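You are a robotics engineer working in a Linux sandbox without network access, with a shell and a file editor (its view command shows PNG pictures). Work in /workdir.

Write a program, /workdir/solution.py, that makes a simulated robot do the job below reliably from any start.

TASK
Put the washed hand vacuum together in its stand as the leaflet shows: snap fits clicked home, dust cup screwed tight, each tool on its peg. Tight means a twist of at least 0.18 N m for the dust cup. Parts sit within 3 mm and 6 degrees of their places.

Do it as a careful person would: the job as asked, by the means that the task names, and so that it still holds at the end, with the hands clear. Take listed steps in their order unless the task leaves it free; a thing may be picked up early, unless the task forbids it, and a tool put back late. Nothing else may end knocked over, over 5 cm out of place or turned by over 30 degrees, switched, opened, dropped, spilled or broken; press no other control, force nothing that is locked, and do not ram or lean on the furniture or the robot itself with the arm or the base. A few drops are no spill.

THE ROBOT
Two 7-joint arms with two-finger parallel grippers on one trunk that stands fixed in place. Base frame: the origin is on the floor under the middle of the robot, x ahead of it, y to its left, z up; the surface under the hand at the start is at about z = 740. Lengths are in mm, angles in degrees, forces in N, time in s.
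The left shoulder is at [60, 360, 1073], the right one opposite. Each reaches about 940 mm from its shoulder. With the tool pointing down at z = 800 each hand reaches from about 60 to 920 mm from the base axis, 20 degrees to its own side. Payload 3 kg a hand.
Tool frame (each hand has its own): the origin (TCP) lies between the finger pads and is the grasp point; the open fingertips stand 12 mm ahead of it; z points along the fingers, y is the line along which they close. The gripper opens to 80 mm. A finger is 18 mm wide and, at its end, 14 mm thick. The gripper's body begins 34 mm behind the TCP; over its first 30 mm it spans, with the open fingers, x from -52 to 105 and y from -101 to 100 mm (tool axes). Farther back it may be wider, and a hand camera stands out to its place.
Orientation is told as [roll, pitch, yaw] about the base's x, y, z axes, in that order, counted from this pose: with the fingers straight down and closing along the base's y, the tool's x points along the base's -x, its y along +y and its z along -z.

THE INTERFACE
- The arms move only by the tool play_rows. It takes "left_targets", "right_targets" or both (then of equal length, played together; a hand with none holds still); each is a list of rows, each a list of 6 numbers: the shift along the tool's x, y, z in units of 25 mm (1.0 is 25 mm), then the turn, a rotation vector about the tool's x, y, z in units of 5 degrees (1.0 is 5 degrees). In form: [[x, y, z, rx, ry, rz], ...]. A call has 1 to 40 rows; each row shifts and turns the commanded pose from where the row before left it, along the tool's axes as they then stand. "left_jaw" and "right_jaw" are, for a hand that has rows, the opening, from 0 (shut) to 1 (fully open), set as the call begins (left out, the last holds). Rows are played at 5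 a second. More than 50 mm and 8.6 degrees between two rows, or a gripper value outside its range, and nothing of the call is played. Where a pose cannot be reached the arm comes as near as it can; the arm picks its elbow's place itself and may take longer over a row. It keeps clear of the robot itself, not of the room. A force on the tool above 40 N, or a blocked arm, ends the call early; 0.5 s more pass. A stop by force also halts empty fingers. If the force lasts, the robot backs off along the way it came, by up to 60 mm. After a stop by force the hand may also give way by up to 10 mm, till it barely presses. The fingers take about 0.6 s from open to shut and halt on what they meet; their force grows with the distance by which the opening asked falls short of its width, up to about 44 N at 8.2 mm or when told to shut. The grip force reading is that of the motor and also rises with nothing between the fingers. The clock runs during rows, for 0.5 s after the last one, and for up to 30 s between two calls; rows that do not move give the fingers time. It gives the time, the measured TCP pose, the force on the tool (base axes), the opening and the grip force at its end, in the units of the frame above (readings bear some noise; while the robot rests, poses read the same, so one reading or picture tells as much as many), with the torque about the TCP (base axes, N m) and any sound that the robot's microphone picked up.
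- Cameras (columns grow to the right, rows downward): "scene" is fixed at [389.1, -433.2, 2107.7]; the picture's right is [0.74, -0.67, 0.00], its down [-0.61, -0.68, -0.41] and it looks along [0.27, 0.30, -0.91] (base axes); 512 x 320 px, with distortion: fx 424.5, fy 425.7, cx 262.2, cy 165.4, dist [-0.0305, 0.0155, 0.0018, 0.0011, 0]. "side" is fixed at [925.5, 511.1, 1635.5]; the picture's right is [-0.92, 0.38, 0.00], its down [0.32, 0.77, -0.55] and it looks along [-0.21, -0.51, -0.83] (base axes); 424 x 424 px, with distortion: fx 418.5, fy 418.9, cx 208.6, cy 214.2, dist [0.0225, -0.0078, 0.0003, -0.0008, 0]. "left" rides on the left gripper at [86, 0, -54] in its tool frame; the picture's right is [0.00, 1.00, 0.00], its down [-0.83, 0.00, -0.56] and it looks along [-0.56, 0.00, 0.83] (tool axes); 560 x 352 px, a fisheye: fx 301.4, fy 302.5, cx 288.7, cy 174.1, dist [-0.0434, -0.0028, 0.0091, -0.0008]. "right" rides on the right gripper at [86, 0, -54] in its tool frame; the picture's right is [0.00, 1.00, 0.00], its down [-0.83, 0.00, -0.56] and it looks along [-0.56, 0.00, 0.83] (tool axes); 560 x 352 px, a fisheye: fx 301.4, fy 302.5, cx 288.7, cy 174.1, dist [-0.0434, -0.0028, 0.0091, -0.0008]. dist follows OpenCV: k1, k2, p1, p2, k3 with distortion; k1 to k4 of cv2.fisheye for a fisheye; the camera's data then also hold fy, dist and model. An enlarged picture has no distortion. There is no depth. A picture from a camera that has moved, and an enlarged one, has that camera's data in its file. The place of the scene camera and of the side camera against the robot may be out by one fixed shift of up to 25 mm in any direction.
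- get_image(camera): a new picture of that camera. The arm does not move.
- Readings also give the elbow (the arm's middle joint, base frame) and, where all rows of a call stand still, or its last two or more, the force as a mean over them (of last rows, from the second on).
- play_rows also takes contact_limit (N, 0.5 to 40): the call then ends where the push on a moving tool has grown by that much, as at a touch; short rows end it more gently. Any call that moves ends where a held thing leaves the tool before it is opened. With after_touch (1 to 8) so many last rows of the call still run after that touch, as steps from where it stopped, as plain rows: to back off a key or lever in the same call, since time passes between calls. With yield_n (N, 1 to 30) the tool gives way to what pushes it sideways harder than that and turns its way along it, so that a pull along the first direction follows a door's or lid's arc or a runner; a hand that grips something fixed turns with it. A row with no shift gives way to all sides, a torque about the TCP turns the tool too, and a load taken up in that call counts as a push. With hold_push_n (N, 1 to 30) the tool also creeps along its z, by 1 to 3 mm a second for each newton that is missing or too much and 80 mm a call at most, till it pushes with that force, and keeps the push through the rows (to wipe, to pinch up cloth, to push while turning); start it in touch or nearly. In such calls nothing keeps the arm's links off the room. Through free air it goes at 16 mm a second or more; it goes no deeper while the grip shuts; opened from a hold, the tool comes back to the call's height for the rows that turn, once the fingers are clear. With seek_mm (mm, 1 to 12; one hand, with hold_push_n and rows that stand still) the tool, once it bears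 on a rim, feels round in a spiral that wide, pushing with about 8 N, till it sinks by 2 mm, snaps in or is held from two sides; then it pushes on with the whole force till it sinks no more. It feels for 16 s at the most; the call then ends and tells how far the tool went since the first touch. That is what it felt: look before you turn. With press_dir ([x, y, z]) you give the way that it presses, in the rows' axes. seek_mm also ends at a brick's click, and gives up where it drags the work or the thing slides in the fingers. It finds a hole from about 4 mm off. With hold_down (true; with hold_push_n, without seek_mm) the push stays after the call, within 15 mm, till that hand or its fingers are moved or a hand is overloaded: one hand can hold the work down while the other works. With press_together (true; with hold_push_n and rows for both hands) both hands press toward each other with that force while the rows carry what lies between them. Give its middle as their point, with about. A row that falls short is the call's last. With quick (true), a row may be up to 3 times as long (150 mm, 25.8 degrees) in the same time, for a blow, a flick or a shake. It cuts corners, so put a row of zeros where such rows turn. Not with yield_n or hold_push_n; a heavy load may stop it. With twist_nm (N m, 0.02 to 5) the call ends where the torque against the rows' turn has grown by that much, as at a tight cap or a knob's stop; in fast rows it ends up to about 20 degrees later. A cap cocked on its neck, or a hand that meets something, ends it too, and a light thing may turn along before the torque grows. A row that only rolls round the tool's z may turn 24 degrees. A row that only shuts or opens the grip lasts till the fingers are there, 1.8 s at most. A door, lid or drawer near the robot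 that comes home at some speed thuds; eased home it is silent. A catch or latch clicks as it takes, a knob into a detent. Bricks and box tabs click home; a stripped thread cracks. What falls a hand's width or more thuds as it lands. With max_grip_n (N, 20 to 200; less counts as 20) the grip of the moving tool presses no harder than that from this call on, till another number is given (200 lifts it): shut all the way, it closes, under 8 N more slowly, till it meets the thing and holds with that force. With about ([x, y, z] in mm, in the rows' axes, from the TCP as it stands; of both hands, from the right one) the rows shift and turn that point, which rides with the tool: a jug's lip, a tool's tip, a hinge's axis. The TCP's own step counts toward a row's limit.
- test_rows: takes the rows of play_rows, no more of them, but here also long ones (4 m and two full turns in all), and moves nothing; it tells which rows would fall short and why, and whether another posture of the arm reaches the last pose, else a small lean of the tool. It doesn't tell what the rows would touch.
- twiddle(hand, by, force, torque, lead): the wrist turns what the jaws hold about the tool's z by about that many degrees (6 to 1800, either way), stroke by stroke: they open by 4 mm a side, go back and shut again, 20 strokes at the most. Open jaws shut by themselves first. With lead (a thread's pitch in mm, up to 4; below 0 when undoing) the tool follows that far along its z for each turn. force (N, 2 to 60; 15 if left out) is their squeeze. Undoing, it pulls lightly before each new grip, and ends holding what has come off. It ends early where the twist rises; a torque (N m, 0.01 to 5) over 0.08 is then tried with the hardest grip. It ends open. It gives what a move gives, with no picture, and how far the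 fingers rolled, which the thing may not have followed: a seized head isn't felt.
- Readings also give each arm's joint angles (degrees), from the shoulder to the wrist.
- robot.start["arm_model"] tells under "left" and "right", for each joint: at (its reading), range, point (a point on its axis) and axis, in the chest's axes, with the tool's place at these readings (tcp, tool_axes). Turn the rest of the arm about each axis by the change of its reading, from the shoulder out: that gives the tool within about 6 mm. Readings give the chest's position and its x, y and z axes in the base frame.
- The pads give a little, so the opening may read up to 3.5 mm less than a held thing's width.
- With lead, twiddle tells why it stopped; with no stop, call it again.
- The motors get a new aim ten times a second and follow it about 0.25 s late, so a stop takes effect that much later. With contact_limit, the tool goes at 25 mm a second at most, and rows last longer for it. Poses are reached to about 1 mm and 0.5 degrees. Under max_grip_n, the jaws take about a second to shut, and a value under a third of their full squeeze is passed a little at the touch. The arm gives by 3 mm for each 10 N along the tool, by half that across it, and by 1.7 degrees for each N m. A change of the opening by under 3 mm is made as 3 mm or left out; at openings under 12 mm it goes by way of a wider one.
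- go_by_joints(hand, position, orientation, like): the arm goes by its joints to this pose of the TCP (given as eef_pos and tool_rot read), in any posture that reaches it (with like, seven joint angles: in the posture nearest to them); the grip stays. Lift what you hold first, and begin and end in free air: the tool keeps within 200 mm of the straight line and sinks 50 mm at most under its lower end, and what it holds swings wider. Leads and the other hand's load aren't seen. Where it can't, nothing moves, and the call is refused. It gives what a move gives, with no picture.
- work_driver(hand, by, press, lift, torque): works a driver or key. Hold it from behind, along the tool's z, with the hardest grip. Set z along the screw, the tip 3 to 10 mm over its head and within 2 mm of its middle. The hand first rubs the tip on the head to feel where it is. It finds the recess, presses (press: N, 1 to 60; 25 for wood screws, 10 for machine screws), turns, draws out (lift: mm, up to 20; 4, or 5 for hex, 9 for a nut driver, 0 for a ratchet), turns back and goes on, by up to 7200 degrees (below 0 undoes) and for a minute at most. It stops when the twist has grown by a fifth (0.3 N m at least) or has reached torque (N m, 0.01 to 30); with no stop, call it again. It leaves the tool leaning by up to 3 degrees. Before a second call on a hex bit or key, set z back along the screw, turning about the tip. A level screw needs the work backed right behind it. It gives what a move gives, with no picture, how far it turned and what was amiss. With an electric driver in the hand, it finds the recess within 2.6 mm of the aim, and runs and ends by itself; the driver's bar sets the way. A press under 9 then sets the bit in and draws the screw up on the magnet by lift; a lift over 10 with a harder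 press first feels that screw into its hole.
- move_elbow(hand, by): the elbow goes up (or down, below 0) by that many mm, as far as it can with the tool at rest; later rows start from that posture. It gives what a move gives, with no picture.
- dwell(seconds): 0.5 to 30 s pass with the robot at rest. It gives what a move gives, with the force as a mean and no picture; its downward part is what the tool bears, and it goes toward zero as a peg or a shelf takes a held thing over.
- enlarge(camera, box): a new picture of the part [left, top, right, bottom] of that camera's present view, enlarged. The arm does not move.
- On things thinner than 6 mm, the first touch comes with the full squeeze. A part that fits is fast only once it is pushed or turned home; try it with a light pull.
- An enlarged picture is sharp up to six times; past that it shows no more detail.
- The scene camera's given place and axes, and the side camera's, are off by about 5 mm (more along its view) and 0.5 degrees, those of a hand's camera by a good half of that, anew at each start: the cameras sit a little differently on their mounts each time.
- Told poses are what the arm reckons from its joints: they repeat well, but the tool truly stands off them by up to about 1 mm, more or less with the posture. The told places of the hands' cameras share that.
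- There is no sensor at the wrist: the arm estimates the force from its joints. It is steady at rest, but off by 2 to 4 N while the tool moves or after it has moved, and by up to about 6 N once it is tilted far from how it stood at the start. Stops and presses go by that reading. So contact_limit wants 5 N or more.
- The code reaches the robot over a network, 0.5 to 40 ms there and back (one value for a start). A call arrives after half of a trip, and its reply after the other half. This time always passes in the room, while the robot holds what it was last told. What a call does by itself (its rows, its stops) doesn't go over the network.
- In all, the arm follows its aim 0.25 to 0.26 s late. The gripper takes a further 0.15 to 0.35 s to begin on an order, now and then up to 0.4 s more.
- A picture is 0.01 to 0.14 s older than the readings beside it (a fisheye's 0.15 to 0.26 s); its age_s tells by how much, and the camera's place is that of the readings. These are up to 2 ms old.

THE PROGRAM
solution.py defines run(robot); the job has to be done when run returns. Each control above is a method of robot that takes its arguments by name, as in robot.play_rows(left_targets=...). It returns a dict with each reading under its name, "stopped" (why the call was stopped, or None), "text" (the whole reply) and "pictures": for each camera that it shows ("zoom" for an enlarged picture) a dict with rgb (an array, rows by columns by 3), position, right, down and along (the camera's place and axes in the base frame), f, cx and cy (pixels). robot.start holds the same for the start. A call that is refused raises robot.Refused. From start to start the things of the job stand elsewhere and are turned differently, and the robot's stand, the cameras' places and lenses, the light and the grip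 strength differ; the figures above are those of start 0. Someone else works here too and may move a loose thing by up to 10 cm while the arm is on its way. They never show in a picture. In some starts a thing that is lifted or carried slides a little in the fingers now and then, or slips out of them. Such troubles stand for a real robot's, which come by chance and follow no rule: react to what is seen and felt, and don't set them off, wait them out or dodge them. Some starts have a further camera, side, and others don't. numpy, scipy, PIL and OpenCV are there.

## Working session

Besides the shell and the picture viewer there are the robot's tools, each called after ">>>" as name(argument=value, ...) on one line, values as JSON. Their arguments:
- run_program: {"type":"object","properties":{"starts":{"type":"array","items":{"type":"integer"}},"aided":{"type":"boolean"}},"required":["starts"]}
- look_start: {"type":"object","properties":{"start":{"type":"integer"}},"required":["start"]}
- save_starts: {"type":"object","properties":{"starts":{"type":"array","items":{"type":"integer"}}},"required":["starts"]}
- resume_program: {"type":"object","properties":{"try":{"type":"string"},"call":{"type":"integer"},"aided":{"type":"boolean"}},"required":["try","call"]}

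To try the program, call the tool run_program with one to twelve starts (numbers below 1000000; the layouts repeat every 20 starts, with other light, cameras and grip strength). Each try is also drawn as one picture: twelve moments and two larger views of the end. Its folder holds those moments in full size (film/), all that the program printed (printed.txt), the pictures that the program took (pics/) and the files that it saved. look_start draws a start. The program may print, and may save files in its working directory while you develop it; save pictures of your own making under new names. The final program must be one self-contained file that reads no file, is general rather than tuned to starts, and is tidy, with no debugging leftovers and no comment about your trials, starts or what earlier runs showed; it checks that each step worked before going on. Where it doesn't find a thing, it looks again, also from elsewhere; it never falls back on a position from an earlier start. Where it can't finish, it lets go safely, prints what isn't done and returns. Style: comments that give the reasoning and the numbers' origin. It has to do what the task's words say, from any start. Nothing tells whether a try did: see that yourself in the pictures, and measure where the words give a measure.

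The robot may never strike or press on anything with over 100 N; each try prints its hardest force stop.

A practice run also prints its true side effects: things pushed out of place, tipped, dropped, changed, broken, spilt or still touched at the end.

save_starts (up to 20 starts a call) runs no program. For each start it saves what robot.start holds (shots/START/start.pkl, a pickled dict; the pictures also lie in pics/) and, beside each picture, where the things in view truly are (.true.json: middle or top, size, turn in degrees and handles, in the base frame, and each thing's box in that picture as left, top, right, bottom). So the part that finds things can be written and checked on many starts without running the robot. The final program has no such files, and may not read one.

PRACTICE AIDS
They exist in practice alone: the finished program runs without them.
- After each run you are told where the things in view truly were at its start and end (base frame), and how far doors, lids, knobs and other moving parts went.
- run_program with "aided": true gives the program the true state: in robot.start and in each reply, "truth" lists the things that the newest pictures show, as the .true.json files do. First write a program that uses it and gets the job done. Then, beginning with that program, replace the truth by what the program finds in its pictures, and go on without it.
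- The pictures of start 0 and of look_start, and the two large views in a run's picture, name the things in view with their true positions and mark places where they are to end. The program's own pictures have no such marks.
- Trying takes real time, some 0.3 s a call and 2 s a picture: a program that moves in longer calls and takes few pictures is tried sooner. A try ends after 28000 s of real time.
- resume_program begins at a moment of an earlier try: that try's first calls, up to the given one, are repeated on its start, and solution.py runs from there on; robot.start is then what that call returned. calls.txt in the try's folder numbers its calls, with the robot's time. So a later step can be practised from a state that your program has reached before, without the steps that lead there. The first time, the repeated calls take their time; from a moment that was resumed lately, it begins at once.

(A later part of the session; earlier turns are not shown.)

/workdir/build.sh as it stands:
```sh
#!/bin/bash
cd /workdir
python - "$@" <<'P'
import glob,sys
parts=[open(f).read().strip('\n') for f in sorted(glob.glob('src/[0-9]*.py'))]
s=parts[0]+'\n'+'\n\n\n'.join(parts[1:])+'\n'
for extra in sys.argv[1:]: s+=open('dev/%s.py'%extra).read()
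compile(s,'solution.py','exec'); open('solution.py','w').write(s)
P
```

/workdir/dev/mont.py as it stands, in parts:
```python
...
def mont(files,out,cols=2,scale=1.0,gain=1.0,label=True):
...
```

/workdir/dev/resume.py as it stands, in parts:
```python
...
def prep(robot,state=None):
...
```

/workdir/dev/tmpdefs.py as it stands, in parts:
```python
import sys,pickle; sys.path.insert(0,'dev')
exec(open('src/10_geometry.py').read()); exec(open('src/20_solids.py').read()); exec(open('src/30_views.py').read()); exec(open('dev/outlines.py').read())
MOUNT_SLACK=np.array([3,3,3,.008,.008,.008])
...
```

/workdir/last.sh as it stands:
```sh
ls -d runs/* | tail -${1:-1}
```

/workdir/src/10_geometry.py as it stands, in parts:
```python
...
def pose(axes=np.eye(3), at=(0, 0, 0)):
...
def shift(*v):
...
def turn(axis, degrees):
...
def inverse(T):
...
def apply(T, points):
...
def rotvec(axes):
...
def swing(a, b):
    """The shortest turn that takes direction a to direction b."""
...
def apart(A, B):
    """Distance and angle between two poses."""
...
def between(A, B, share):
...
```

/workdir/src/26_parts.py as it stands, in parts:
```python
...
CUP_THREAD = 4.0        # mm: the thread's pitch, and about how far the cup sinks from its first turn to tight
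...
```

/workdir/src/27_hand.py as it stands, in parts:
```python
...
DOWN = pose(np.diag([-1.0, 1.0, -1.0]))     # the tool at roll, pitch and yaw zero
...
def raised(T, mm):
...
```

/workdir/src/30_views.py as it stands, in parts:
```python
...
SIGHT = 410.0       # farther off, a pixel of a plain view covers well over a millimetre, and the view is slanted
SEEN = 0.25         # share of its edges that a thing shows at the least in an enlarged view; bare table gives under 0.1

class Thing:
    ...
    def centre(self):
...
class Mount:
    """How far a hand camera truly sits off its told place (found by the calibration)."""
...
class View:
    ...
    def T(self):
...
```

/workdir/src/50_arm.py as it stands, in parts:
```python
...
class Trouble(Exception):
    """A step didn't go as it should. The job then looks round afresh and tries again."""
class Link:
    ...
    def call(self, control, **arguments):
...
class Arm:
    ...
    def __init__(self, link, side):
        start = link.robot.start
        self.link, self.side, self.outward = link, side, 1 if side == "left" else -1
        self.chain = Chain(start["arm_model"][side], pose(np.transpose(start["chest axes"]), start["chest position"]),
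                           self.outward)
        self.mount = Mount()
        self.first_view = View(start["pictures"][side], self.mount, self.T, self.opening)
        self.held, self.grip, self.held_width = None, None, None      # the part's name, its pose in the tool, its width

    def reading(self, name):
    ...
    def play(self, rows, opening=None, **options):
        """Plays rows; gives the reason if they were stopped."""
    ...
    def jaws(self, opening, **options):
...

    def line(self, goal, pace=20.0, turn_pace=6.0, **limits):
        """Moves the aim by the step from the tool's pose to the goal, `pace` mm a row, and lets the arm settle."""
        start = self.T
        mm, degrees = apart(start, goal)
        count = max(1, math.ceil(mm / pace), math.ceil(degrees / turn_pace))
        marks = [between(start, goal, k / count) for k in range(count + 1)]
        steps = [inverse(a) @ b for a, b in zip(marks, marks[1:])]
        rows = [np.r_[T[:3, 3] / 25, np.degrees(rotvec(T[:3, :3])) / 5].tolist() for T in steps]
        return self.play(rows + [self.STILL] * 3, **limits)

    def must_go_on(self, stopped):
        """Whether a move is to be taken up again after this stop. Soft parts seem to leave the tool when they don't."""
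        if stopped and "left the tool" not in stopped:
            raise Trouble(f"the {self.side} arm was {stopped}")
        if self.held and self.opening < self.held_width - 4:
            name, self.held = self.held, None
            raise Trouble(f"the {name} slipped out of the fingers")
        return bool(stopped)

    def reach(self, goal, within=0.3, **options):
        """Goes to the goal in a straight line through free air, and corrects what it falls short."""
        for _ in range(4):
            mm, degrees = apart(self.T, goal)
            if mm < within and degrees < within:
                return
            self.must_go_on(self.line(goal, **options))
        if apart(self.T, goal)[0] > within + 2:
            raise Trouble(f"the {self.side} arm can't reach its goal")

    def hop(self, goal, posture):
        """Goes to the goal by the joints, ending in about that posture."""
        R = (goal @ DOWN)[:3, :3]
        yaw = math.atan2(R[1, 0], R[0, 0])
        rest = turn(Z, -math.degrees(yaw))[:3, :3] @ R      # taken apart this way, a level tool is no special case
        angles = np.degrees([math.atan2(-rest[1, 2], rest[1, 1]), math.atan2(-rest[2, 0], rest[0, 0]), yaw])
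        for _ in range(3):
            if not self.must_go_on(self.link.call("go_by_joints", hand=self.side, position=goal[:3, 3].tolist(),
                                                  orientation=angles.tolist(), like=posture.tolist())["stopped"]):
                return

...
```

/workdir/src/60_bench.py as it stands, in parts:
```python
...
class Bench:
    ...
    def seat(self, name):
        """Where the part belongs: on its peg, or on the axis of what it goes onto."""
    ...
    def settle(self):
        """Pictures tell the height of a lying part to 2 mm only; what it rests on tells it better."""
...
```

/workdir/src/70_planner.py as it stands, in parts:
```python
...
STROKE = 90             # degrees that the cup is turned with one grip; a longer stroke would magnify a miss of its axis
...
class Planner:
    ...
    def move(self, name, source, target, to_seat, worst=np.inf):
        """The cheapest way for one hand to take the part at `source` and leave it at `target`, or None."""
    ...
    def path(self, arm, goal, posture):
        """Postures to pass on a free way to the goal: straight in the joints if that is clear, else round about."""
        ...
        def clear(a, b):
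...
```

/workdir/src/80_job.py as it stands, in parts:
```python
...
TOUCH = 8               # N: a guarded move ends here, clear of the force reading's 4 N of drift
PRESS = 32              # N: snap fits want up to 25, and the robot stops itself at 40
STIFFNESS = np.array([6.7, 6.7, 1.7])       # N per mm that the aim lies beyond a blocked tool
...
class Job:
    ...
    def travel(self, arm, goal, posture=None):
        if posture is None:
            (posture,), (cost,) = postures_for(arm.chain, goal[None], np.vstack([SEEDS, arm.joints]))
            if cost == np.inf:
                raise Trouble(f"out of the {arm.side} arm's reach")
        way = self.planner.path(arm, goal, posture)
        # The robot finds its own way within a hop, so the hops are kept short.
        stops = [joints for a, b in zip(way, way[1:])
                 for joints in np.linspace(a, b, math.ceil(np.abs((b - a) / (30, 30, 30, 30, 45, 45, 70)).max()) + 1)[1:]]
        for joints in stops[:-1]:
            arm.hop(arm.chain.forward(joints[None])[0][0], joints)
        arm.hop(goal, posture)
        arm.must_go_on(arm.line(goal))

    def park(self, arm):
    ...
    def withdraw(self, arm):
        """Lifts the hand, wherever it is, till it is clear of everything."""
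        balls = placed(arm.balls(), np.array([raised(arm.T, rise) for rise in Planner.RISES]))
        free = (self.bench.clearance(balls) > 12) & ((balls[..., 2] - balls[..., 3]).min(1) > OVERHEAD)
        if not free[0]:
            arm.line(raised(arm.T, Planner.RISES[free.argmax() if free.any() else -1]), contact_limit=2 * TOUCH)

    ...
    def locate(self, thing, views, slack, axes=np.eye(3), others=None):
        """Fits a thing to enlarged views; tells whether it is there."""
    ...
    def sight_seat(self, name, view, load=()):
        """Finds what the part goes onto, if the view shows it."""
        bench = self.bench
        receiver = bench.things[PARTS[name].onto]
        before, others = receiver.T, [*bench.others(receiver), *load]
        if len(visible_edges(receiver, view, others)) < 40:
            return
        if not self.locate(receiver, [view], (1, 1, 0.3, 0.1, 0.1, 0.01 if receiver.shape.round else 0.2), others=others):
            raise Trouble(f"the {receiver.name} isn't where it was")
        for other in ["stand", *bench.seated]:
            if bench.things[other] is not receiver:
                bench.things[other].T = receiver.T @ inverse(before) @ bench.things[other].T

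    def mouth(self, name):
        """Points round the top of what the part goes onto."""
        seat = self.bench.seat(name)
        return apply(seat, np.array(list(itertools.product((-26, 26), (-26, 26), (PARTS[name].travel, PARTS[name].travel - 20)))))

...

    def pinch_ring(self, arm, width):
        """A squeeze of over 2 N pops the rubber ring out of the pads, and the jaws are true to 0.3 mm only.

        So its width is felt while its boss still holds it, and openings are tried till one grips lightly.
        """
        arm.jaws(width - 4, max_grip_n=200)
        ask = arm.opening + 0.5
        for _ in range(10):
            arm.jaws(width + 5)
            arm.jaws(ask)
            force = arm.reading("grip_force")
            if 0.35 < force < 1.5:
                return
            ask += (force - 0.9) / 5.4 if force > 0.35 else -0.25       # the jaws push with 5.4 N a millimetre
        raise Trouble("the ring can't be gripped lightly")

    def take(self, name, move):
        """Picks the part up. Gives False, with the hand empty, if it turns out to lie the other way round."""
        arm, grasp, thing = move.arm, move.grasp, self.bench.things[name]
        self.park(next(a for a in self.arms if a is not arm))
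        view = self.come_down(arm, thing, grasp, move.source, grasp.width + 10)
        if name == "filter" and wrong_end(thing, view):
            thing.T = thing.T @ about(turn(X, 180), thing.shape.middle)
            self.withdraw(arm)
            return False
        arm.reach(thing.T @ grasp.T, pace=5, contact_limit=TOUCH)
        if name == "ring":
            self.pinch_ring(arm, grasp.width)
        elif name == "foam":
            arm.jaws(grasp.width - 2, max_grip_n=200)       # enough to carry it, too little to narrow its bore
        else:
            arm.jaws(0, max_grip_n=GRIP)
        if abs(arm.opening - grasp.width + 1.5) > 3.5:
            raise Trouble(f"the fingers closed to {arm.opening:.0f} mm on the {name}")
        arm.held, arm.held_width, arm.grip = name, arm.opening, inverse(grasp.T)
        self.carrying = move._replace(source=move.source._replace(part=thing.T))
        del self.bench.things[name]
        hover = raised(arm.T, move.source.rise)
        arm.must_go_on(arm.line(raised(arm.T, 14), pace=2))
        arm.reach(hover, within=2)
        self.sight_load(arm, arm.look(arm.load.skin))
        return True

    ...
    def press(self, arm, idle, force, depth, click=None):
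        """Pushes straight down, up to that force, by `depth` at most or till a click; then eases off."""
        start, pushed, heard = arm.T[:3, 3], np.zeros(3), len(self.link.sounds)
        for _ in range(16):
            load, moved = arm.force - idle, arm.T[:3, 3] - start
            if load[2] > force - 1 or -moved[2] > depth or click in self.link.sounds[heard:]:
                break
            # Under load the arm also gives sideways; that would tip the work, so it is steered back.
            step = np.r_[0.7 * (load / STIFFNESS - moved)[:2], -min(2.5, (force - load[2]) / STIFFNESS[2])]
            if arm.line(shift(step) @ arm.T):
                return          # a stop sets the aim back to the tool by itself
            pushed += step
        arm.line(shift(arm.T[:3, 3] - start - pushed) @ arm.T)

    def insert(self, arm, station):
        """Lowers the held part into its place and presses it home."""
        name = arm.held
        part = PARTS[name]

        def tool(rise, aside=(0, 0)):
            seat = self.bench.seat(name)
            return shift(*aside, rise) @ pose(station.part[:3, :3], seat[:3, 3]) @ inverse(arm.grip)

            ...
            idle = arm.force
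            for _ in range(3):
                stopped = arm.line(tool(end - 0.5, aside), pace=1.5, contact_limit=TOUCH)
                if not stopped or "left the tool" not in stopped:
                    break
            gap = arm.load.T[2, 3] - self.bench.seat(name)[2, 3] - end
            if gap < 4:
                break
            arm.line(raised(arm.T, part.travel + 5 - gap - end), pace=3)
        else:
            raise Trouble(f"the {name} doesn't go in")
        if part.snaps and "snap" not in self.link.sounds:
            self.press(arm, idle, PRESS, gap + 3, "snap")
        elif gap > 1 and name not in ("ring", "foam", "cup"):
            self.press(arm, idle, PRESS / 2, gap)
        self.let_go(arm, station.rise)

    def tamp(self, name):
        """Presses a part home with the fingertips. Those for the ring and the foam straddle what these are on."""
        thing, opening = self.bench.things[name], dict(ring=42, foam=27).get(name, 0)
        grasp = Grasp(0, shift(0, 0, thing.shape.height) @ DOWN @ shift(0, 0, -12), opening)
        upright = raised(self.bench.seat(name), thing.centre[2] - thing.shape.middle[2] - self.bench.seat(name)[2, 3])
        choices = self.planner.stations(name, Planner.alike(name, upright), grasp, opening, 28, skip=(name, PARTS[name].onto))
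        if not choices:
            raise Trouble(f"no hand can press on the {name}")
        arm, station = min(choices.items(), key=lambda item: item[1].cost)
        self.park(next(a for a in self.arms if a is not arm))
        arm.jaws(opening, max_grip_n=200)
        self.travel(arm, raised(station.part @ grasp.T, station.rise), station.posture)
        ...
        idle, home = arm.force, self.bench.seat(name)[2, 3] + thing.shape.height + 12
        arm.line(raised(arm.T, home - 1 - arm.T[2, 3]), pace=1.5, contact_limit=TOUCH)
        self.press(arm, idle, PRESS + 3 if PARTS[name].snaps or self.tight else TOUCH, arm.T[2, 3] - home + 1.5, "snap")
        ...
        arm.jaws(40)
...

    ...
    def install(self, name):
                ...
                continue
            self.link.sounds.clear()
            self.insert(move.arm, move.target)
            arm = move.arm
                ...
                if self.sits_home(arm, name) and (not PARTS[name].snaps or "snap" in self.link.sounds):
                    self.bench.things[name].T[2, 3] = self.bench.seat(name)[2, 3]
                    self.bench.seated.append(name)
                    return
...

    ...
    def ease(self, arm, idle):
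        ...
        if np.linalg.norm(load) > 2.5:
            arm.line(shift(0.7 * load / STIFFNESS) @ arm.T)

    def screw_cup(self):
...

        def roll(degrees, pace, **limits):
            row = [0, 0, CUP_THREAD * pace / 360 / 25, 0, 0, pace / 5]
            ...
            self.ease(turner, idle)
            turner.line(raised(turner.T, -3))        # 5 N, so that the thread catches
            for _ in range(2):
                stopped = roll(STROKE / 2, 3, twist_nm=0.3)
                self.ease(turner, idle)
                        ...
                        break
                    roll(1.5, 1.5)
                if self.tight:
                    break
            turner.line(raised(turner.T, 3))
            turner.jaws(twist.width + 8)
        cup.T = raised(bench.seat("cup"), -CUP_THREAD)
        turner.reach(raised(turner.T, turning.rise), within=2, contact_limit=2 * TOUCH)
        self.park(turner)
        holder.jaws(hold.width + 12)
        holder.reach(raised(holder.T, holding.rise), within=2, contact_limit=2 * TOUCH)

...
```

```bash
cd /workdir; cat runs/027_start9/printed.txt | head -46
```

```text
ask 31 31.1 1.4 782.2
  wait 31.1 0.8 782.2
  up6 None 31.1 1.2 787.9
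  up16 None 31.1 1.1 797.6
   [[595.0, 190.0, 779.0]]
ask 30.7 31.9 0.0 782.5
  wait 31.9 0.1 782.5
  up6 None 31.9 0.0 788.5
  up16 None 31.9 0.0 798.6
   [[594.0, 190.0, 764.0]]
ask 30 30.5 1.9 782.5
  wait 30.6 2.1 782.5
  up6 None 30.8 2.8 788.2
  up16 None 30.8 2.3 798.4
   [[594.0, 190.0, 778.0]]
ask 29 29.5 3.2 782.0
  wait 30.0 4.2 782.0
  up6 None 29.7 3.3 787.6
  up16 None 29.7 3.2 797.8
   [[594.0, 190.0, 780.0]]
ask 27 26.1 2.9 782.7
  wait 26.0 3.2 782.7
  up6 None 26.0 3.0 788.2
  up16 None 26.0 2.6 798.7
   [[594.0, 190.0, 780.0]]
ask 24 22.6 6.5 783.3
  wait 22.6 6.3 783.3
  up6 None 22.6 6.8 789.0
  up16 None 22.6 6.1 799.2
   [[594.0, 190.0, 780.0]]
y
     0.0 -0.0  0.0 -0.0 -0.0  0.0 -0.0 -0.6 -0.6 -0.6 -0.6 -0.6 -0.6 -0.6 -0.6 -0.6 -0.6 -0.6 -0.6 -0.6 -0.6 -0.6 -0.6 -0.6 -0.0 -0.0 -0.0 -0.0 -0.0 -0.0
    -0.0 -0.1 -0.0 -0.1 -0.1 -0.0 -0.1  0.5  0.5  0.5  0.5  0.5  0.5  0.5  0.5  0.5  0.5  0.5  0.5  0.5  0.5  0.5  0.5  0.5 -0.2 -0.2 -0.2 -0.2 -0.2 -0.2
     0.1  0.1  0.1  0.1  0.1  0.1  0.1  0.1  0.1  0.1  0.1  0.1  0.1  0.1  0.1  0.1  0.1  0.1  0.1  0.1  0.1  0.1  0.1  0.1  0.3  0.3  0.3  0.3  0.3  0.3
     0.0  0.0  0.0  0.0  0.0  0.0  0.0  0.0  0.0  0.0  0.0  0.0  0.0  0.0  0.0  0.0  0.0  0.0  0.0  0.0  0.0  0.0  0.0  0.0  0.0  0.0  0.0  0.0  0.0  0.0
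     0.0  0.0  0.0  0.0  0.0  0.0  0.0  0.0  0.0  0.0  0.0  0.0  0.0  0.0  0.0  0.0  0.0  0.0  0.0  0.0  0.0  0.0  0.0  0.0  0.0  0.0  0.0  0.0  0.0  0.0
     0.0  0.0  0.0  0.0  0.0  0.0  0.0  0.0  0.0  0.0  0.0  0.0  0.0  0.0  0.0  0.0  0.0  0.0  0.0  0.0  0.0  0.0  0.0  0.0  0.0  0.0  0.0  0.0  0.0  0.0
x
     0.0  0.0  0.0  0.0  0.0  0.0  0.0  0.0  0.0  0.6  0.6  0.6  0.6  0.6  1.2  1.2  1.2  1.2  1.2  0.8  0.8  0.8  0.8  0.8  0.8  0.1  0.1  0.1  0.1  0.1
     0.0  0.0  0.0  0.0  0.1  0.0  0.1  0.0  0.0 -0.7 -0.7 -0.7 -0.7 -0.7 -0.0 -0.0 -0.0 -0.0 -0.0 -0.2 -0.2 -0.2 -0.2 -0.2 -0.2 -0.4 -0.4 -0.4 -0.4 -0.4
     0.0  0.0  0.0  0.0  0.0  0.0  0.0  0.0  0.0 -0.3 -0.3 -0.3 -0.3 -0.3 -0.3 -0.3 -0.3 -0.3 -0.3 -0.4 -0.4 -0.4 -0.4 -0.4 -0.4 -0.4 -0.4 -0.4 -0.4 -0.4
     0.0  0.0  0.0  0.0  0.0  0.0  0.0  0.0  0.0  0.0  0.0  0.0  0.0  0.0  0.0  0.0  0.0  0.0  0.0  0.0  0.0  0.0  0.0  0.0  0.0  0.0  0.0  0.0  0.0  0.0
     0.0  0.0  0.0  0.0  0.0  0.0  0.0  0.0  0.0  0.0  0.0  0.0  0.0  0.0  0.0  0.0  0.0  0.0  0.0  0.0  0.0  0.0  0.0  0.0  0.0  0.0  0.0  0.0  0.0  0.0
     0.0  0.0  0.0  0.0  0.0  0.0  0.0  0.0  0.0  0.0  0.0  0.0  0.0  0.0  0.0  0.0  0.0  0.0  0.0  0.0  0.0  0.0  0.0  0.0  0.0  0.0  0.0  0.0  0.0  0.0
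z
     0.0  0.0  0.0  0.0  0.0  0.1  0.1  0.1  0.1  0.1  0.1  0.1  0.1  0.1  0.1  0.1  0.1  0.1  0.1  0.1  0.1  0.1  0.1  0.1  0.1  0.1  0.1 -0.1 -0.1 -0.1
```

```bash
cd /workdir; cat > dev/exp.py <<'E'

def run(robot):
    job=prep(robot); arm=job.arms[0]; rng=np.random.default_rng(1)
    arm.line(raised(arm.T,200))
    def go(a,b,pace,still=3):
        mm,deg=apart(a,b); n=max(1,math.ceil(mm/pace),math.ceil(deg/6))
        marks=[between(a,b,k/n) for k in range(n+1)]
        rows=[np.r_[T[:3,3]/25,np.degrees(rotvec(T[:3,:3]))/5].tolist() for T in [inverse(p)@q for p,q in zip(marks,marks[1:])]]
        arm.play(rows+[Arm.STILL]*still); return b
    def err(aim): return np.r_[arm.T[:3,3]-aim[:3,3],np.degrees(rotvec(arm.T[:3,:3]@aim[:3,:3].T))]
    L={}
    for trial in range(3):
        aim=shift(640+rng.normal()*20,200+rng.normal()*20,980)@turn(Z,-30+20*trial)@DOWN
        arm.hop(aim,arm.joints); print('hop',err(aim).round(1)); E=[]
        home=aim
        for k in range(12):
            aim=go(aim,shift(rng.normal(size=3)*10)@home,10); E.append(err(aim))
        print(' mean',np.mean(E,0).round(2),'std',np.std(E,0).round(2),'max',np.abs(E).max(0).round(1)); L['rand',trial]=E
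    for name,d in (('x',X),('y',Y),('z',Z)):
        out=[]; a0=aim
        for k in range(32):
            aim=go(aim,shift(d*(.25 if k<20 else -.25))@aim,10); out.append(np.r_[(aim[:3,3]-a0[:3,3])@d,arm.T[:3,3]-a0[:3,3]])
        print(name)
        for o in np.array(out).T: print('   ',' '.join('%4.1f'%v for v in o))
    out=[]
    for k in range(24):
        aim=go(aim,raised(aim,-3),1.5); out.append(err(aim)[:3])
    for o in np.array(out).T: print('   ',' '.join('%4.1f'%v for v in o))
    r=robot.play_rows(left_targets=[[0,0,.6,0,0,0]]*20,contact_limit=8); print(r['stopped'])
E
./build.sh resume exp
```

```text
(no output)
```

>>> resume_program(try="025_start9", call=289)

```text
start 9: the program ran to its end; ended at 711 s after 163 calls; force stops 0; side effects: vac tray a is still touched; picture: runs/028_start9/film.png
truly, at the start (base frame, mm): battery pack middle [753.0, 224.0, 780.0], turned -95.0 degrees; sealing ring middle [660.0, 132.0, 760.0], turned -95.0 degrees; foam sleeve middle [580.0, 255.0, 764.0], turned 1.0 degrees; mesh strainer middle [741.0, 94.0, 768.0], turned -128.0 degrees; extension tube middle [630.0, -443.0, 796.0], turned -173.0 degrees; crevice nozzle middle [605.0, -345.0, 788.0], turned -176.0 degrees; dusting brush middle [576.0, -460.0, 772.0], turned 41.0 degrees; mattress nozzle middle [679.0, -407.0, 775.0], turned -30.0 degrees; motor unit middle [669.0, 232.0, 787.0], turned -95.0 degrees; pleated filter middle [740.0, 171.0, 758.0], turned -101.0 degrees; dust cup middle [746.0, -368.0, 782.0], turned -87.0 degrees; nose cone middle [767.0, -435.0, 765.0], turned -81.0 degrees; vacuum parts tray middle [664.0, 182.0, 751.0], turned -95.0 degrees; nozzle tray middle [664.0, -423.0, 745.0], turned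 -87.0 degrees; vacuum stand middle [678.0, -130.0, 763.0], turned -90.0 degrees
truly, at the end (base frame, mm): battery pack middle [678.0, -34.0, 794.0], turned -94.0 degrees; sealing ring middle [678.0, -34.0, 876.0], turned -96.0 degrees; foam sleeve middle [595.0, 189.0, 764.0], turned -2.0 degrees; mesh strainer middle [741.0, 94.0, 768.0], turned -128.0 degrees; extension tube middle [630.0, -443.0, 796.0], turned -173.0 degrees; crevice nozzle middle [605.0, -345.0, 788.0], turned -176.0 degrees; dusting brush middle [576.0, -460.0, 772.0], turned 41.0 degrees; mattress nozzle middle [679.0, -407.0, 775.0], turned -30.0 degrees; motor unit middle [678.0, -34.0, 859.0], turned -110.0 degrees; pleated filter middle [678.0, -34.0, 908.0], turned 64.0 degrees; dust cup middle [746.0, -368.0, 782.0], turned -87.0 degrees; nose cone middle [767.0, -435.0, 765.0], turned -81.0 degrees; vacuum parts tray middle [664.0, 182.0, 751.0], turned -95.0 degrees; vacuum stand middle [678.0, -130.0, 763.0], turned -90.0 degrees; nozzle tray middle [664.0, -423.0, 745.0], turned -87.0 degrees; vacuum leaflet middle [939.0, -117.0, 873.0], turned -90.0 degrees
.2  0.5  0.8  1.0  1.2  1.5  1.8  2.0  2.2  2.5  2.8  3.0  3.2  3.5  3.8  4.0  4.2  4.5  4.8  5.0  4.8  4.5  4.2  4.0  3.8  3.5  3.2  3.0  2.8  2.5  2.2  2.0
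     0.3  0.3  0.3  0.3  1.0  1.0  1.4  1.4  1.4  1.4  2.4  2.4  2.4  2.8  2.8  3.7  3.6  3.6  3.6  3.6  3.6  3.6  3.6  3.6  3.6  2.8  2.8  2.8  2.8  2.4  2.4  1.7
     0.6  0.6  0.6  0.6  1.1  1.1  0.8  0.8  0.7  0.8  1.5  1.5  1.5  0.3  0.3  1.3  1.3  1.3  1.3  1.3  1.3  1.3  1.3  1.3  1.3  0.6  0.6  0.6  0.6  0.9  0.9  0.1
    -0.2 -0.2 -0.2 -0.2 -0.4 -0.4 -0.2 -0.2 -0.2 -0.2 -0.1 -0.1 -0.1 -0.4 -0.4 -0.2 -0.1 -0.2 -0.2 -0.2 -0.1 -0.2 -0.2 -0.2 -0.2 -0.3 -0.3 -0.3 -0.3 -0.5 -0.5 -0.3
y
     0.2  0.5  0.8  1.0  1.2  1.5  1.8  2.0  2.2  2.5  2.8  3.0  3.2  3.5  3.8  4.0  4.2  4.5  4.8  5.0  4.8  4.5  4.2  4.0  3.8  3.5  3.2  3.0  2.8  2.5  2.2  2.0
    -0.3 -1.0 -1.0 -0.4 -0.4 -0.4 -0.6 -0.6 -0.6 -0.6 -0.6 -0.6 -1.0 -1.0 -1.0 -0.4 -0.4 -1.0 -1.0 -1.0 -1.0 -1.0 -1.0 -0.4 -0.4 -0.4 -0.4 -1.2 -1.3 -0.5 -0.5 -0.5
     0.1  0.8  0.8  1.5  1.5  1.5  2.5  2.5  2.5  2.5  2.5  2.5  3.2  3.2  3.2  3.8  3.8  4.7  4.7  4.7  4.7  4.7  4.7  3.7  3.8  3.8  3.8  3.0  3.0  2.4  2.4  2.4
    -0.3 -0.6 -0.6 -0.5 -0.5 -0.5 -0.4 -0.4 -0.4 -0.4 -0.4 -0.4 -0.4 -0.4 -0.4 -0.4 -0.4 -0.2 -0.3 -0.3 -0.3 -0.3 -0.3 -0.4 -0.4 -0.4 -0.4 -0.3 -0.3 -0.4 -0.4 -0.4
z
     0.2  0.5  0.8  1.0  1.2  1.5  1.8  2.0  2.2  2.5  2.8  3.0  3.2  3.5  3.8  4.0  4.2  4.5  4.8  5.0  4.8  4.5  4.2  4.0  3.8  3.5  3.2  3.0  2.8  2.5  2.2  2.0
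    -0.5 -0.5 -0.5 -0.7 -0.7 -0.7 -0.7 -0.7 -0.9 -0.9 -0.9 -0.9 -0.9 -0.9 -0.9 -0.9 -0.9 -0.9 -0.7 -0.7 -0.7 -0.7 -0.7 -0.7 -0.7 -0.7 -0.7 -0.8 -0.8 -0.8 -0.8 -0.8
     0.4  0.4  0.4  0.4  0.4  0.4  0.4  0.4  0.5  0.5  0.5  0.5  0.5  0.2  0.2  0.2  0.2  0.2  0.4  0.5  0.5  0.4  0.3  0.3  0.3  0.3  0.3  0.5  0.5  0.5  0.5  0.5
    -0.4 -0.4 -0.4  0.4  0.4  0.4  0.4  0.4  1.7  1.7  1.7  1.7  1.7  2.8  2.8  2.8  2.8  2.8  3.7  3.7  3.7  3.7  2.7  2.7  2.7  2.7  2.7  1.6  1.6  1.6  1.6  1.6
    -0.4 -0.5 -0.6 -0.5 -0.4 -0.5 -0.4 -0.4 -0.5 -0.4 -0.6 -0.6 -0.5 -0.5 -0.6 -0.5 -0.4 -0.5 -0.4 -0.8 -0.5 -0.8 -0.4 -0.5
     0.3  0.5  0.3  0.3  0.4  0.3 -0.0  0.3  0.1  0.4  0.3  0.1  0.2 -0.2  0.1  0.1  0.2 -0.2 -0.0  0.2  0.2 -0.0  0.1 -0.1
    -0.9 -0.6 -0.8 -0.7 -0.4 -1.2 -0.9 -0.9 -0.3 -0.5 -0.7 -0.4 -1.1 -0.9 -0.6 -1.3 -0.7 -0.7 -0.8 -0.4 -0.5 -1.1 -0.3 -0.7
stopped in row 10 (left hand): the force on the tool changed by as much as was asked; the commanded pose now lies on the row's line, as far along as the tool got
```

```bash
cd /workdir; cat $(./last.sh)/printed.txt
```

```text
hop [-0.3  0.3  0.1 -0.   0.4  0.1]
 mean [ 0.11 -0.01 -0.21  0.02  0.23  0.17] std [0.39 0.26 0.23 0.04 0.07 0.05] max [0.8 0.4 0.7 0.1 0.3 0.2]
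hop [-0.3 -0.3 -0.3 -0.3 -0.   0.1]
 mean [-0.15  0.19 -0.02 -0.3   0.05  0.  ] std [0.16 0.29 0.29 0.   0.   0.  ] max [0.5 0.7 0.7 0.3 0.1 0. ]
hop [-0.1  0.5  0.  -0.   0.1  0.1]
 mean [-0.16  0.07 -0.33 -0.03  0.2   0.  ] std [0.19 0.36 0.27 0.   0.   0.  ] max [0.5 0.6 0.8 0.  0.2 0. ]
x
     0.2  0.5  0.8  1.0  1.2  1.5  1.8  2.0  2.2  2.5  2.8  3.0  3.2  3.5  3.8  4.0  4.2  4.5  4.8  5.0  4.8  4.5  4.2  4.0  3.8  3.5  3.2  3.0  2.8  2.5  2.2  2.0
     0.3  0.3  0.3  0.3  1.0  1.0  1.4  1.4  1.4  1.4  2.4  2.4  2.4  2.8  2.8  3.7  3.6  3.6  3.6  3.6  3.6  3.6  3.6  3.6  3.6  2.8  2.8  2.8  2.8  2.4  2.4  1.7
     0.6  0.6  0.6  0.6  1.1  1.1  0.8  0.8  0.7  0.8  1.5  1.5  1.5  0.3  0.3  1.3  1.3  1.3  1.3  1.3  1.3  1.3  1.3  1.3  1.3  0.6  0.6  0.6  0.6  0.9  0.9  0.1
    -0.2 -0.2 -0.2 -0.2 -0.4 -0.4 -0.2 -0.2 -0.2 -0.2 -0.1 -0.1 -0.1 -0.4 -0.4 -0.2 -0.1 -0.2 -0.2 -0.2 -0.1 -0.2 -0.2 -0.2 -0.2 -0.3 -0.3 -0.3 -0.3 -0.5 -0.5 -0.3
y
     0.2  0.5  0.8  1.0  1.2  1.5  1.8  2.0  2.2  2.5  2.8  3.0  3.2  3.5  3.8  4.0  4.2  4.5  4.8  5.0  4.8  4.5  4.2  4.0  3.8  3.5  3.2  3.0  2.8  2.5  2.2  2.0
    -0.3 -1.0 -1.0 -0.4 -0.4 -0.4 -0.6 -0.6 -0.6 -0.6 -0.6 -0.6 -1.0 -1.0 -1.0 -0.4 -0.4 -1.0 -1.0 -1.0 -1.0 -1.0 -1.0 -0.4 -0.4 -0.4 -0.4 -1.2 -1.3 -0.5 -0.5 -0.5
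     0.1  0.8  0.8  1.5  1.5  1.5  2.5  2.5  2.5  2.5  2.5  2.5  3.2  3.2  3.2  3.8  3.8  4.7  4.7  4.7  4.7  4.7  4.7  3.7  3.8  3.8  3.8  3.0  3.0  2.4  2.4  2.4
    -0.3 -0.6 -0.6 -0.5 -0.5 -0.5 -0.4 -0.4 -0.4 -0.4 -0.4 -0.4 -0.4 -0.4 -0.4 -0.4 -0.4 -0.2 -0.3 -0.3 -0.3 -0.3 -0.3 -0.4 -0.4 -0.4 -0.4 -0.3 -0.3 -0.4 -0.4 -0.4
z
     0.2  0.5  0.8  1.0  1.2  1.5  1.8  2.0  2.2  2.5  2.8  3.0  3.2  3.5  3.8  4.0  4.2  4.5  4.8  5.0  4.8  4.5  4.2  4.0  3.8  3.5  3.2  3.0  2.8  2.5  2.2  2.0
    -0.5 -0.5 -0.5 -0.7 -0.7 -0.7 -0.7 -0.7 -0.9 -0.9 -0.9 -0.9 -0.9 -0.9 -0.9 -0.9 -0.9 -0.9 -0.7 -0.7 -0.7 -0.7 -0.7 -0.7 -0.7 -0.7 -0.7 -0.8 -0.8 -0.8 -0.8 -0.8
     0.4  0.4  0.4  0.4  0.4  0.4  0.4  0.4  0.5  0.5  0.5  0.5  0.5  0.2  0.2  0.2  0.2  0.2  0.4  0.5  0.5  0.4  0.3  0.3  0.3  0.3  0.3  0.5  0.5  0.5  0.5  0.5
    -0.4 -0.4 -0.4  0.4  0.4  0.4  0.4  0.4  1.7  1.7  1.7  1.7  1.7  2.8  2.8  2.8  2.8  2.8  3.7  3.7  3.7  3.7  2.7  2.7  2.7  2.7  2.7  1.6  1.6  1.6  1.6  1.6
    -0.4 -0.5 -0.6 -0.5 -0.4 -0.5 -0.4 -0.4 -0.5 -0.4 -0.6 -0.6 -0.5 -0.5 -0.6 -0.5 -0.4 -0.5 -0.4 -0.8 -0.5 -0.8 -0.4 -0.5
     0.3  0.5  0.3  0.3  0.4  0.3 -0.0  0.3  0.1  0.4  0.3  0.1  0.2 -0.2  0.1  0.1  0.2 -0.2 -0.0  0.2  0.2 -0.0  0.1 -0.1
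    -0.9 -0.6 -0.8 -0.7 -0.4 -1.2 -0.9 -0.9 -0.3 -0.5 -0.7 -0.4 -1.1 -0.9 -0.6 -1.3 -0.7 -0.7 -0.8 -0.4 -0.5 -1.1 -0.3 -0.7
stopped in row 10 (left hand): the force on the tool changed by as much as was asked; the commanded pose now lies on the row's line, as far along as the tool got
```

```bash
cd /workdir; python - <<'E'
p='src/50_arm.py'; s=open(p).read()
s=s.replace('''        self.mount = Mount()
''','''        self.aim = self.T       # the pose last commanded
        self.mount = Mount()
''')
a=s.index('    def line('); b=s.index('    def must_go_on')
s=s[:a]+'''    def line(self, goal, pace=20.0, turn_pace=6.0, **limits):
        """Moves the aim straight to the goal, `pace` mm a row, and lets the arm settle.

        The joints move in steps that leave the tool some 0.3 mm to either side of its aim. Correcting
        by the readings would only add a second such error, so the rows count from the aim.
        """
        start = self.aim
        mm, degrees = apart(start, goal)
        count = max(1, math.ceil(mm / pace), math.ceil(degrees / turn_pace))
        marks = [between(start, goal, k / count) for k in range(count + 1)]
        steps = [inverse(a) @ b for a, b in zip(marks, marks[1:])]
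        rows = [np.r_[T[:3, 3] / 25, np.degrees(rotvec(T[:3, :3])) / 5].tolist() for T in steps]
        stopped = self.play(rows + [self.STILL] * 3, **limits)
        self.aim = goal
        if stopped:     # the aim then lies on the line, as far along as the tool got
            way, got = (np.r_[T[:3, 3] - start[:3, 3], 50 * rotvec(start[:3, :3].T @ T[:3, :3])] for T in (goal, self.T))
            self.aim = between(start, goal, way @ got / (way @ way)) if way @ way > 1 else self.T
        return stopped

    def step(self, *by, **options):
        return self.line(shift(*by) @ self.aim, **options)

'''+s[b:]
a=s.index('    def reach('); b=s.index('    def hop')
s=s[:a]+'''    def reach(self, goal, **options):
        """Goes to the goal in a straight line through free air."""
        for _ in range(4):
            if max(apart(self.aim, goal)) > 0.05:
                self.must_go_on(self.line(goal, **options))
        if max(apart(self.T, goal)) > 4:
            self.aim = self.T
            raise Trouble(f"the {self.side} arm falls short of its goal")

'''+s[b:]
s=s.replace('''            if not self.must_go_on(self.link.call("go_by_joints", hand=self.side, position=goal[:3, 3].tolist(),
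                                                  orientation=angles.tolist(), like=posture.tolist())["stopped"]):
                return''','''            stopped = self.link.call("go_by_joints", hand=self.side, position=goal[:3, 3].tolist(),
                                     orientation=angles.tolist(), like=posture.tolist())["stopped"]
            self.aim = self.T if stopped else goal
            if not self.must_go_on(stopped):
                return''')
open(p,'w').write(s)

p='src/30_views.py'; s=open(p).read()
s=s.replace("SEEN = 0.25         # share of its edges that a thing shows at the least in an enlarged view; bare table gives under 0.1","SEEN = 0.45         # in an enlarged view a thing shows 0.55 to 0.9 of its edges; chance edges give up to 0.35")
open(p,'w').write(s)

p='src/80_job.py'; s=open(p).read()
s=s.replace("        arm.must_go_on(arm.line(goal))\n","        arm.play([Arm.STILL] * 3)       # a picture is a quarter of a second old\n")
s=s.replace("arm.line(raised(arm.T, Planner.RISES[free.argmax() if free.any() else -1]), contact_limit=2 * TOUCH)","arm.step(0, 0, Planner.RISES[free.argmax() if free.any() else -1], contact_limit=2 * TOUCH)")
s=re.sub(r", within=[0-9.]+","",s) if (re:=__import__('re')) else s
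a=s.index('        if not self.locate(receiver'); b=s.index('    def mouth')
s=s[:a]+'''        found = self.locate(receiver, [view], (1, 1, 0.3, 0.01, 0.01, 0.01 if receiver.shape.round else 0.2), others=others)
        moved = apply(receiver.T @ inverse(before), bench.seat(name)[:3, 3]) - bench.seat(name)[:3, 3]
        if not found or np.linalg.norm(moved) > 8:
            receiver.T = before
            raise Trouble(f"the {receiver.name} isn't where it was")
        for other in ["stand", *bench.seated]:
            if bench.things[other] is not receiver:
                bench.things[other].T = shift(moved) @ bench.things[other].T

'''+s[b:]
a=s.index('    def pinch_ring'); b=s.index('    def take')
s=s[:a]+'''    def pinch_lightly(self, arm, width, least, most):
        """Grips a soft part with a force between these two, so that it stays round.

        The jaws miss the opening asked by up to 1 mm and push with 5.4 N for each mm, and they make no
        small changes. So they open and shut again until the force is right.
        """
        ask = width - 0.4
        for _ in range(25):
            arm.jaws(ask, max_grip_n=200)
            force = arm.reading("grip_force")
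            if least < force < most:
                return
            ask += min(force - (least + most) / 2, 4) / 8 if force > least else -0.2 - 0.3 * max(arm.opening - width, 0)
            arm.jaws(width + 5)
        raise Trouble("the jaws find no light grip")

'''+s[b:]
s=s.replace('''        if name == "ring":
            self.pinch_ring(arm, grasp.width)
        elif name == "foam":
            arm.jaws(grasp.width - 2, max_grip_n=200)       # enough to carry it, too little to narrow its bore
''','''        if name == "ring":
            self.pinch_lightly(arm, grasp.width, 0.35, 1.5)
        elif name == "foam":
            self.pinch_lightly(arm, grasp.width - 1.5, 0.9, 2.8)
''')
s=s.replace('''        hover = raised(arm.T, move.source.rise)
        arm.must_go_on(arm.line(raised(arm.T, 14), pace=2))
        arm.reach(hover)
''','''        arm.reach(raised(thing.T @ grasp.T, 14), pace=2)
        arm.reach(raised(thing.T @ grasp.T, move.source.rise))
''')
s=s.replace("arm.reach(raised(arm.T, rise), contact_limit=2 * TOUCH)","arm.reach(raised(arm.aim, rise), contact_limit=2 * TOUCH)")
a=s.index('        start, pushed, heard'); b=s.index('    def insert')
s=s[:a]+'''        start, aim, heard = arm.T[:3, 3], arm.aim, len(self.link.sounds)
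        for _ in range(16):
            load, moved = arm.force - idle, arm.T[:3, 3] - start
            if load[2] > force - 1 or -moved[2] > depth or click in self.link.sounds[heard:]:
                break
            # Under load the arm also gives sideways; that would tip the work, so it is steered back.
            if arm.step(*0.7 * (load / STIFFNESS - moved)[:2], -min(2.5, (force - load[2]) / STIFFNESS[2])):
                break
        arm.line(raised(aim, arm.T[2, 3] - aim[2, 3]))

'''+s[b:]
s=s.replace("arm.line(raised(arm.T, part.travel + 5 - gap - end), pace=3)","arm.step(0, 0, part.travel + 5 - gap - end, pace=3)")
s=s.replace('''        elif gap > 1 and name not in ("ring", "foam", "cup"):
            self.press(arm, idle, PRESS / 2, gap)
''','''        else:
            self.press(arm, idle, PRESS / 2 if gap > 1.5 and name not in ("ring", "foam", "cup") else 0, gap)
''')
s=s.replace("arm.line(raised(arm.T, home - 1 - arm.T[2, 3]), pace=1.5, contact_limit=TOUCH)","arm.step(0, 0, home - 1 - arm.T[2, 3], pace=1.5, contact_limit=TOUCH)")
s=s.replace("arm.reach(raised(arm.T, station.rise))","arm.reach(raised(arm.aim, station.rise))")
s=s.replace("arm.line(shift(0.7 * load / STIFFNESS) @ arm.T)","arm.step(load / STIFFNESS)")
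a=s.index('        def roll('); b=s.index('        self.link.sounds.clear()\n        while')
s=s[:a]+'''        def roll(degrees, **limits):
            before = turner.aim
            stopped = turner.line(before @ turn(Z, degrees) @ shift(0, 0, CUP_THREAD * degrees / 360), turn_pace=3, **limits)
            self.screwed += apart(before, turner.aim)[1]
            return stopped

'''+s[b:]
s=s.replace("roll(STROKE / 2, 3, twist_nm=0.3)","roll(STROKE / 2, twist_nm=0.3)").replace("roll(1.5, 1.5)","roll(1.5)")
s=s.replace("turner.line(raised(turner.T, -3))","turner.step(0, 0, -3)").replace("turner.line(raised(turner.T, 3))","turner.step(0, 0, 3)")
s=s.replace("raised(turner.T, turning.rise)","raised(turner.aim, turning.rise)").replace("raised(holder.T, holding.rise)","raised(holder.aim, holding.rise)")
s=s.replace('''                    self.bench.things[name].T[2, 3] = self.bench.seat(name)[2, 3]
''','''                    thing = self.bench.things[name]
                    thing.T = pose(swing(thing.axis, Z)[:3, :3] @ thing.T[:3, :3], (*thing.centre[:2], self.bench.seat(name)[2, 3]))
''')
open(p,'w').write(s)
E
grep -n "within" src/80_job.py; python - <<'E'
import sys; sys.path.insert(0,'dev')
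from mont import mont
import cv2
mont([cv2.imread('runs/025_start9/fit%03d.jpg'%k) for k in (28,29,31,32,34,35,41,25)],'v/a.png',4,.7,1)
E
```

```text
39:        # The robot finds its own way within a hop, so the hops are kept short.
```

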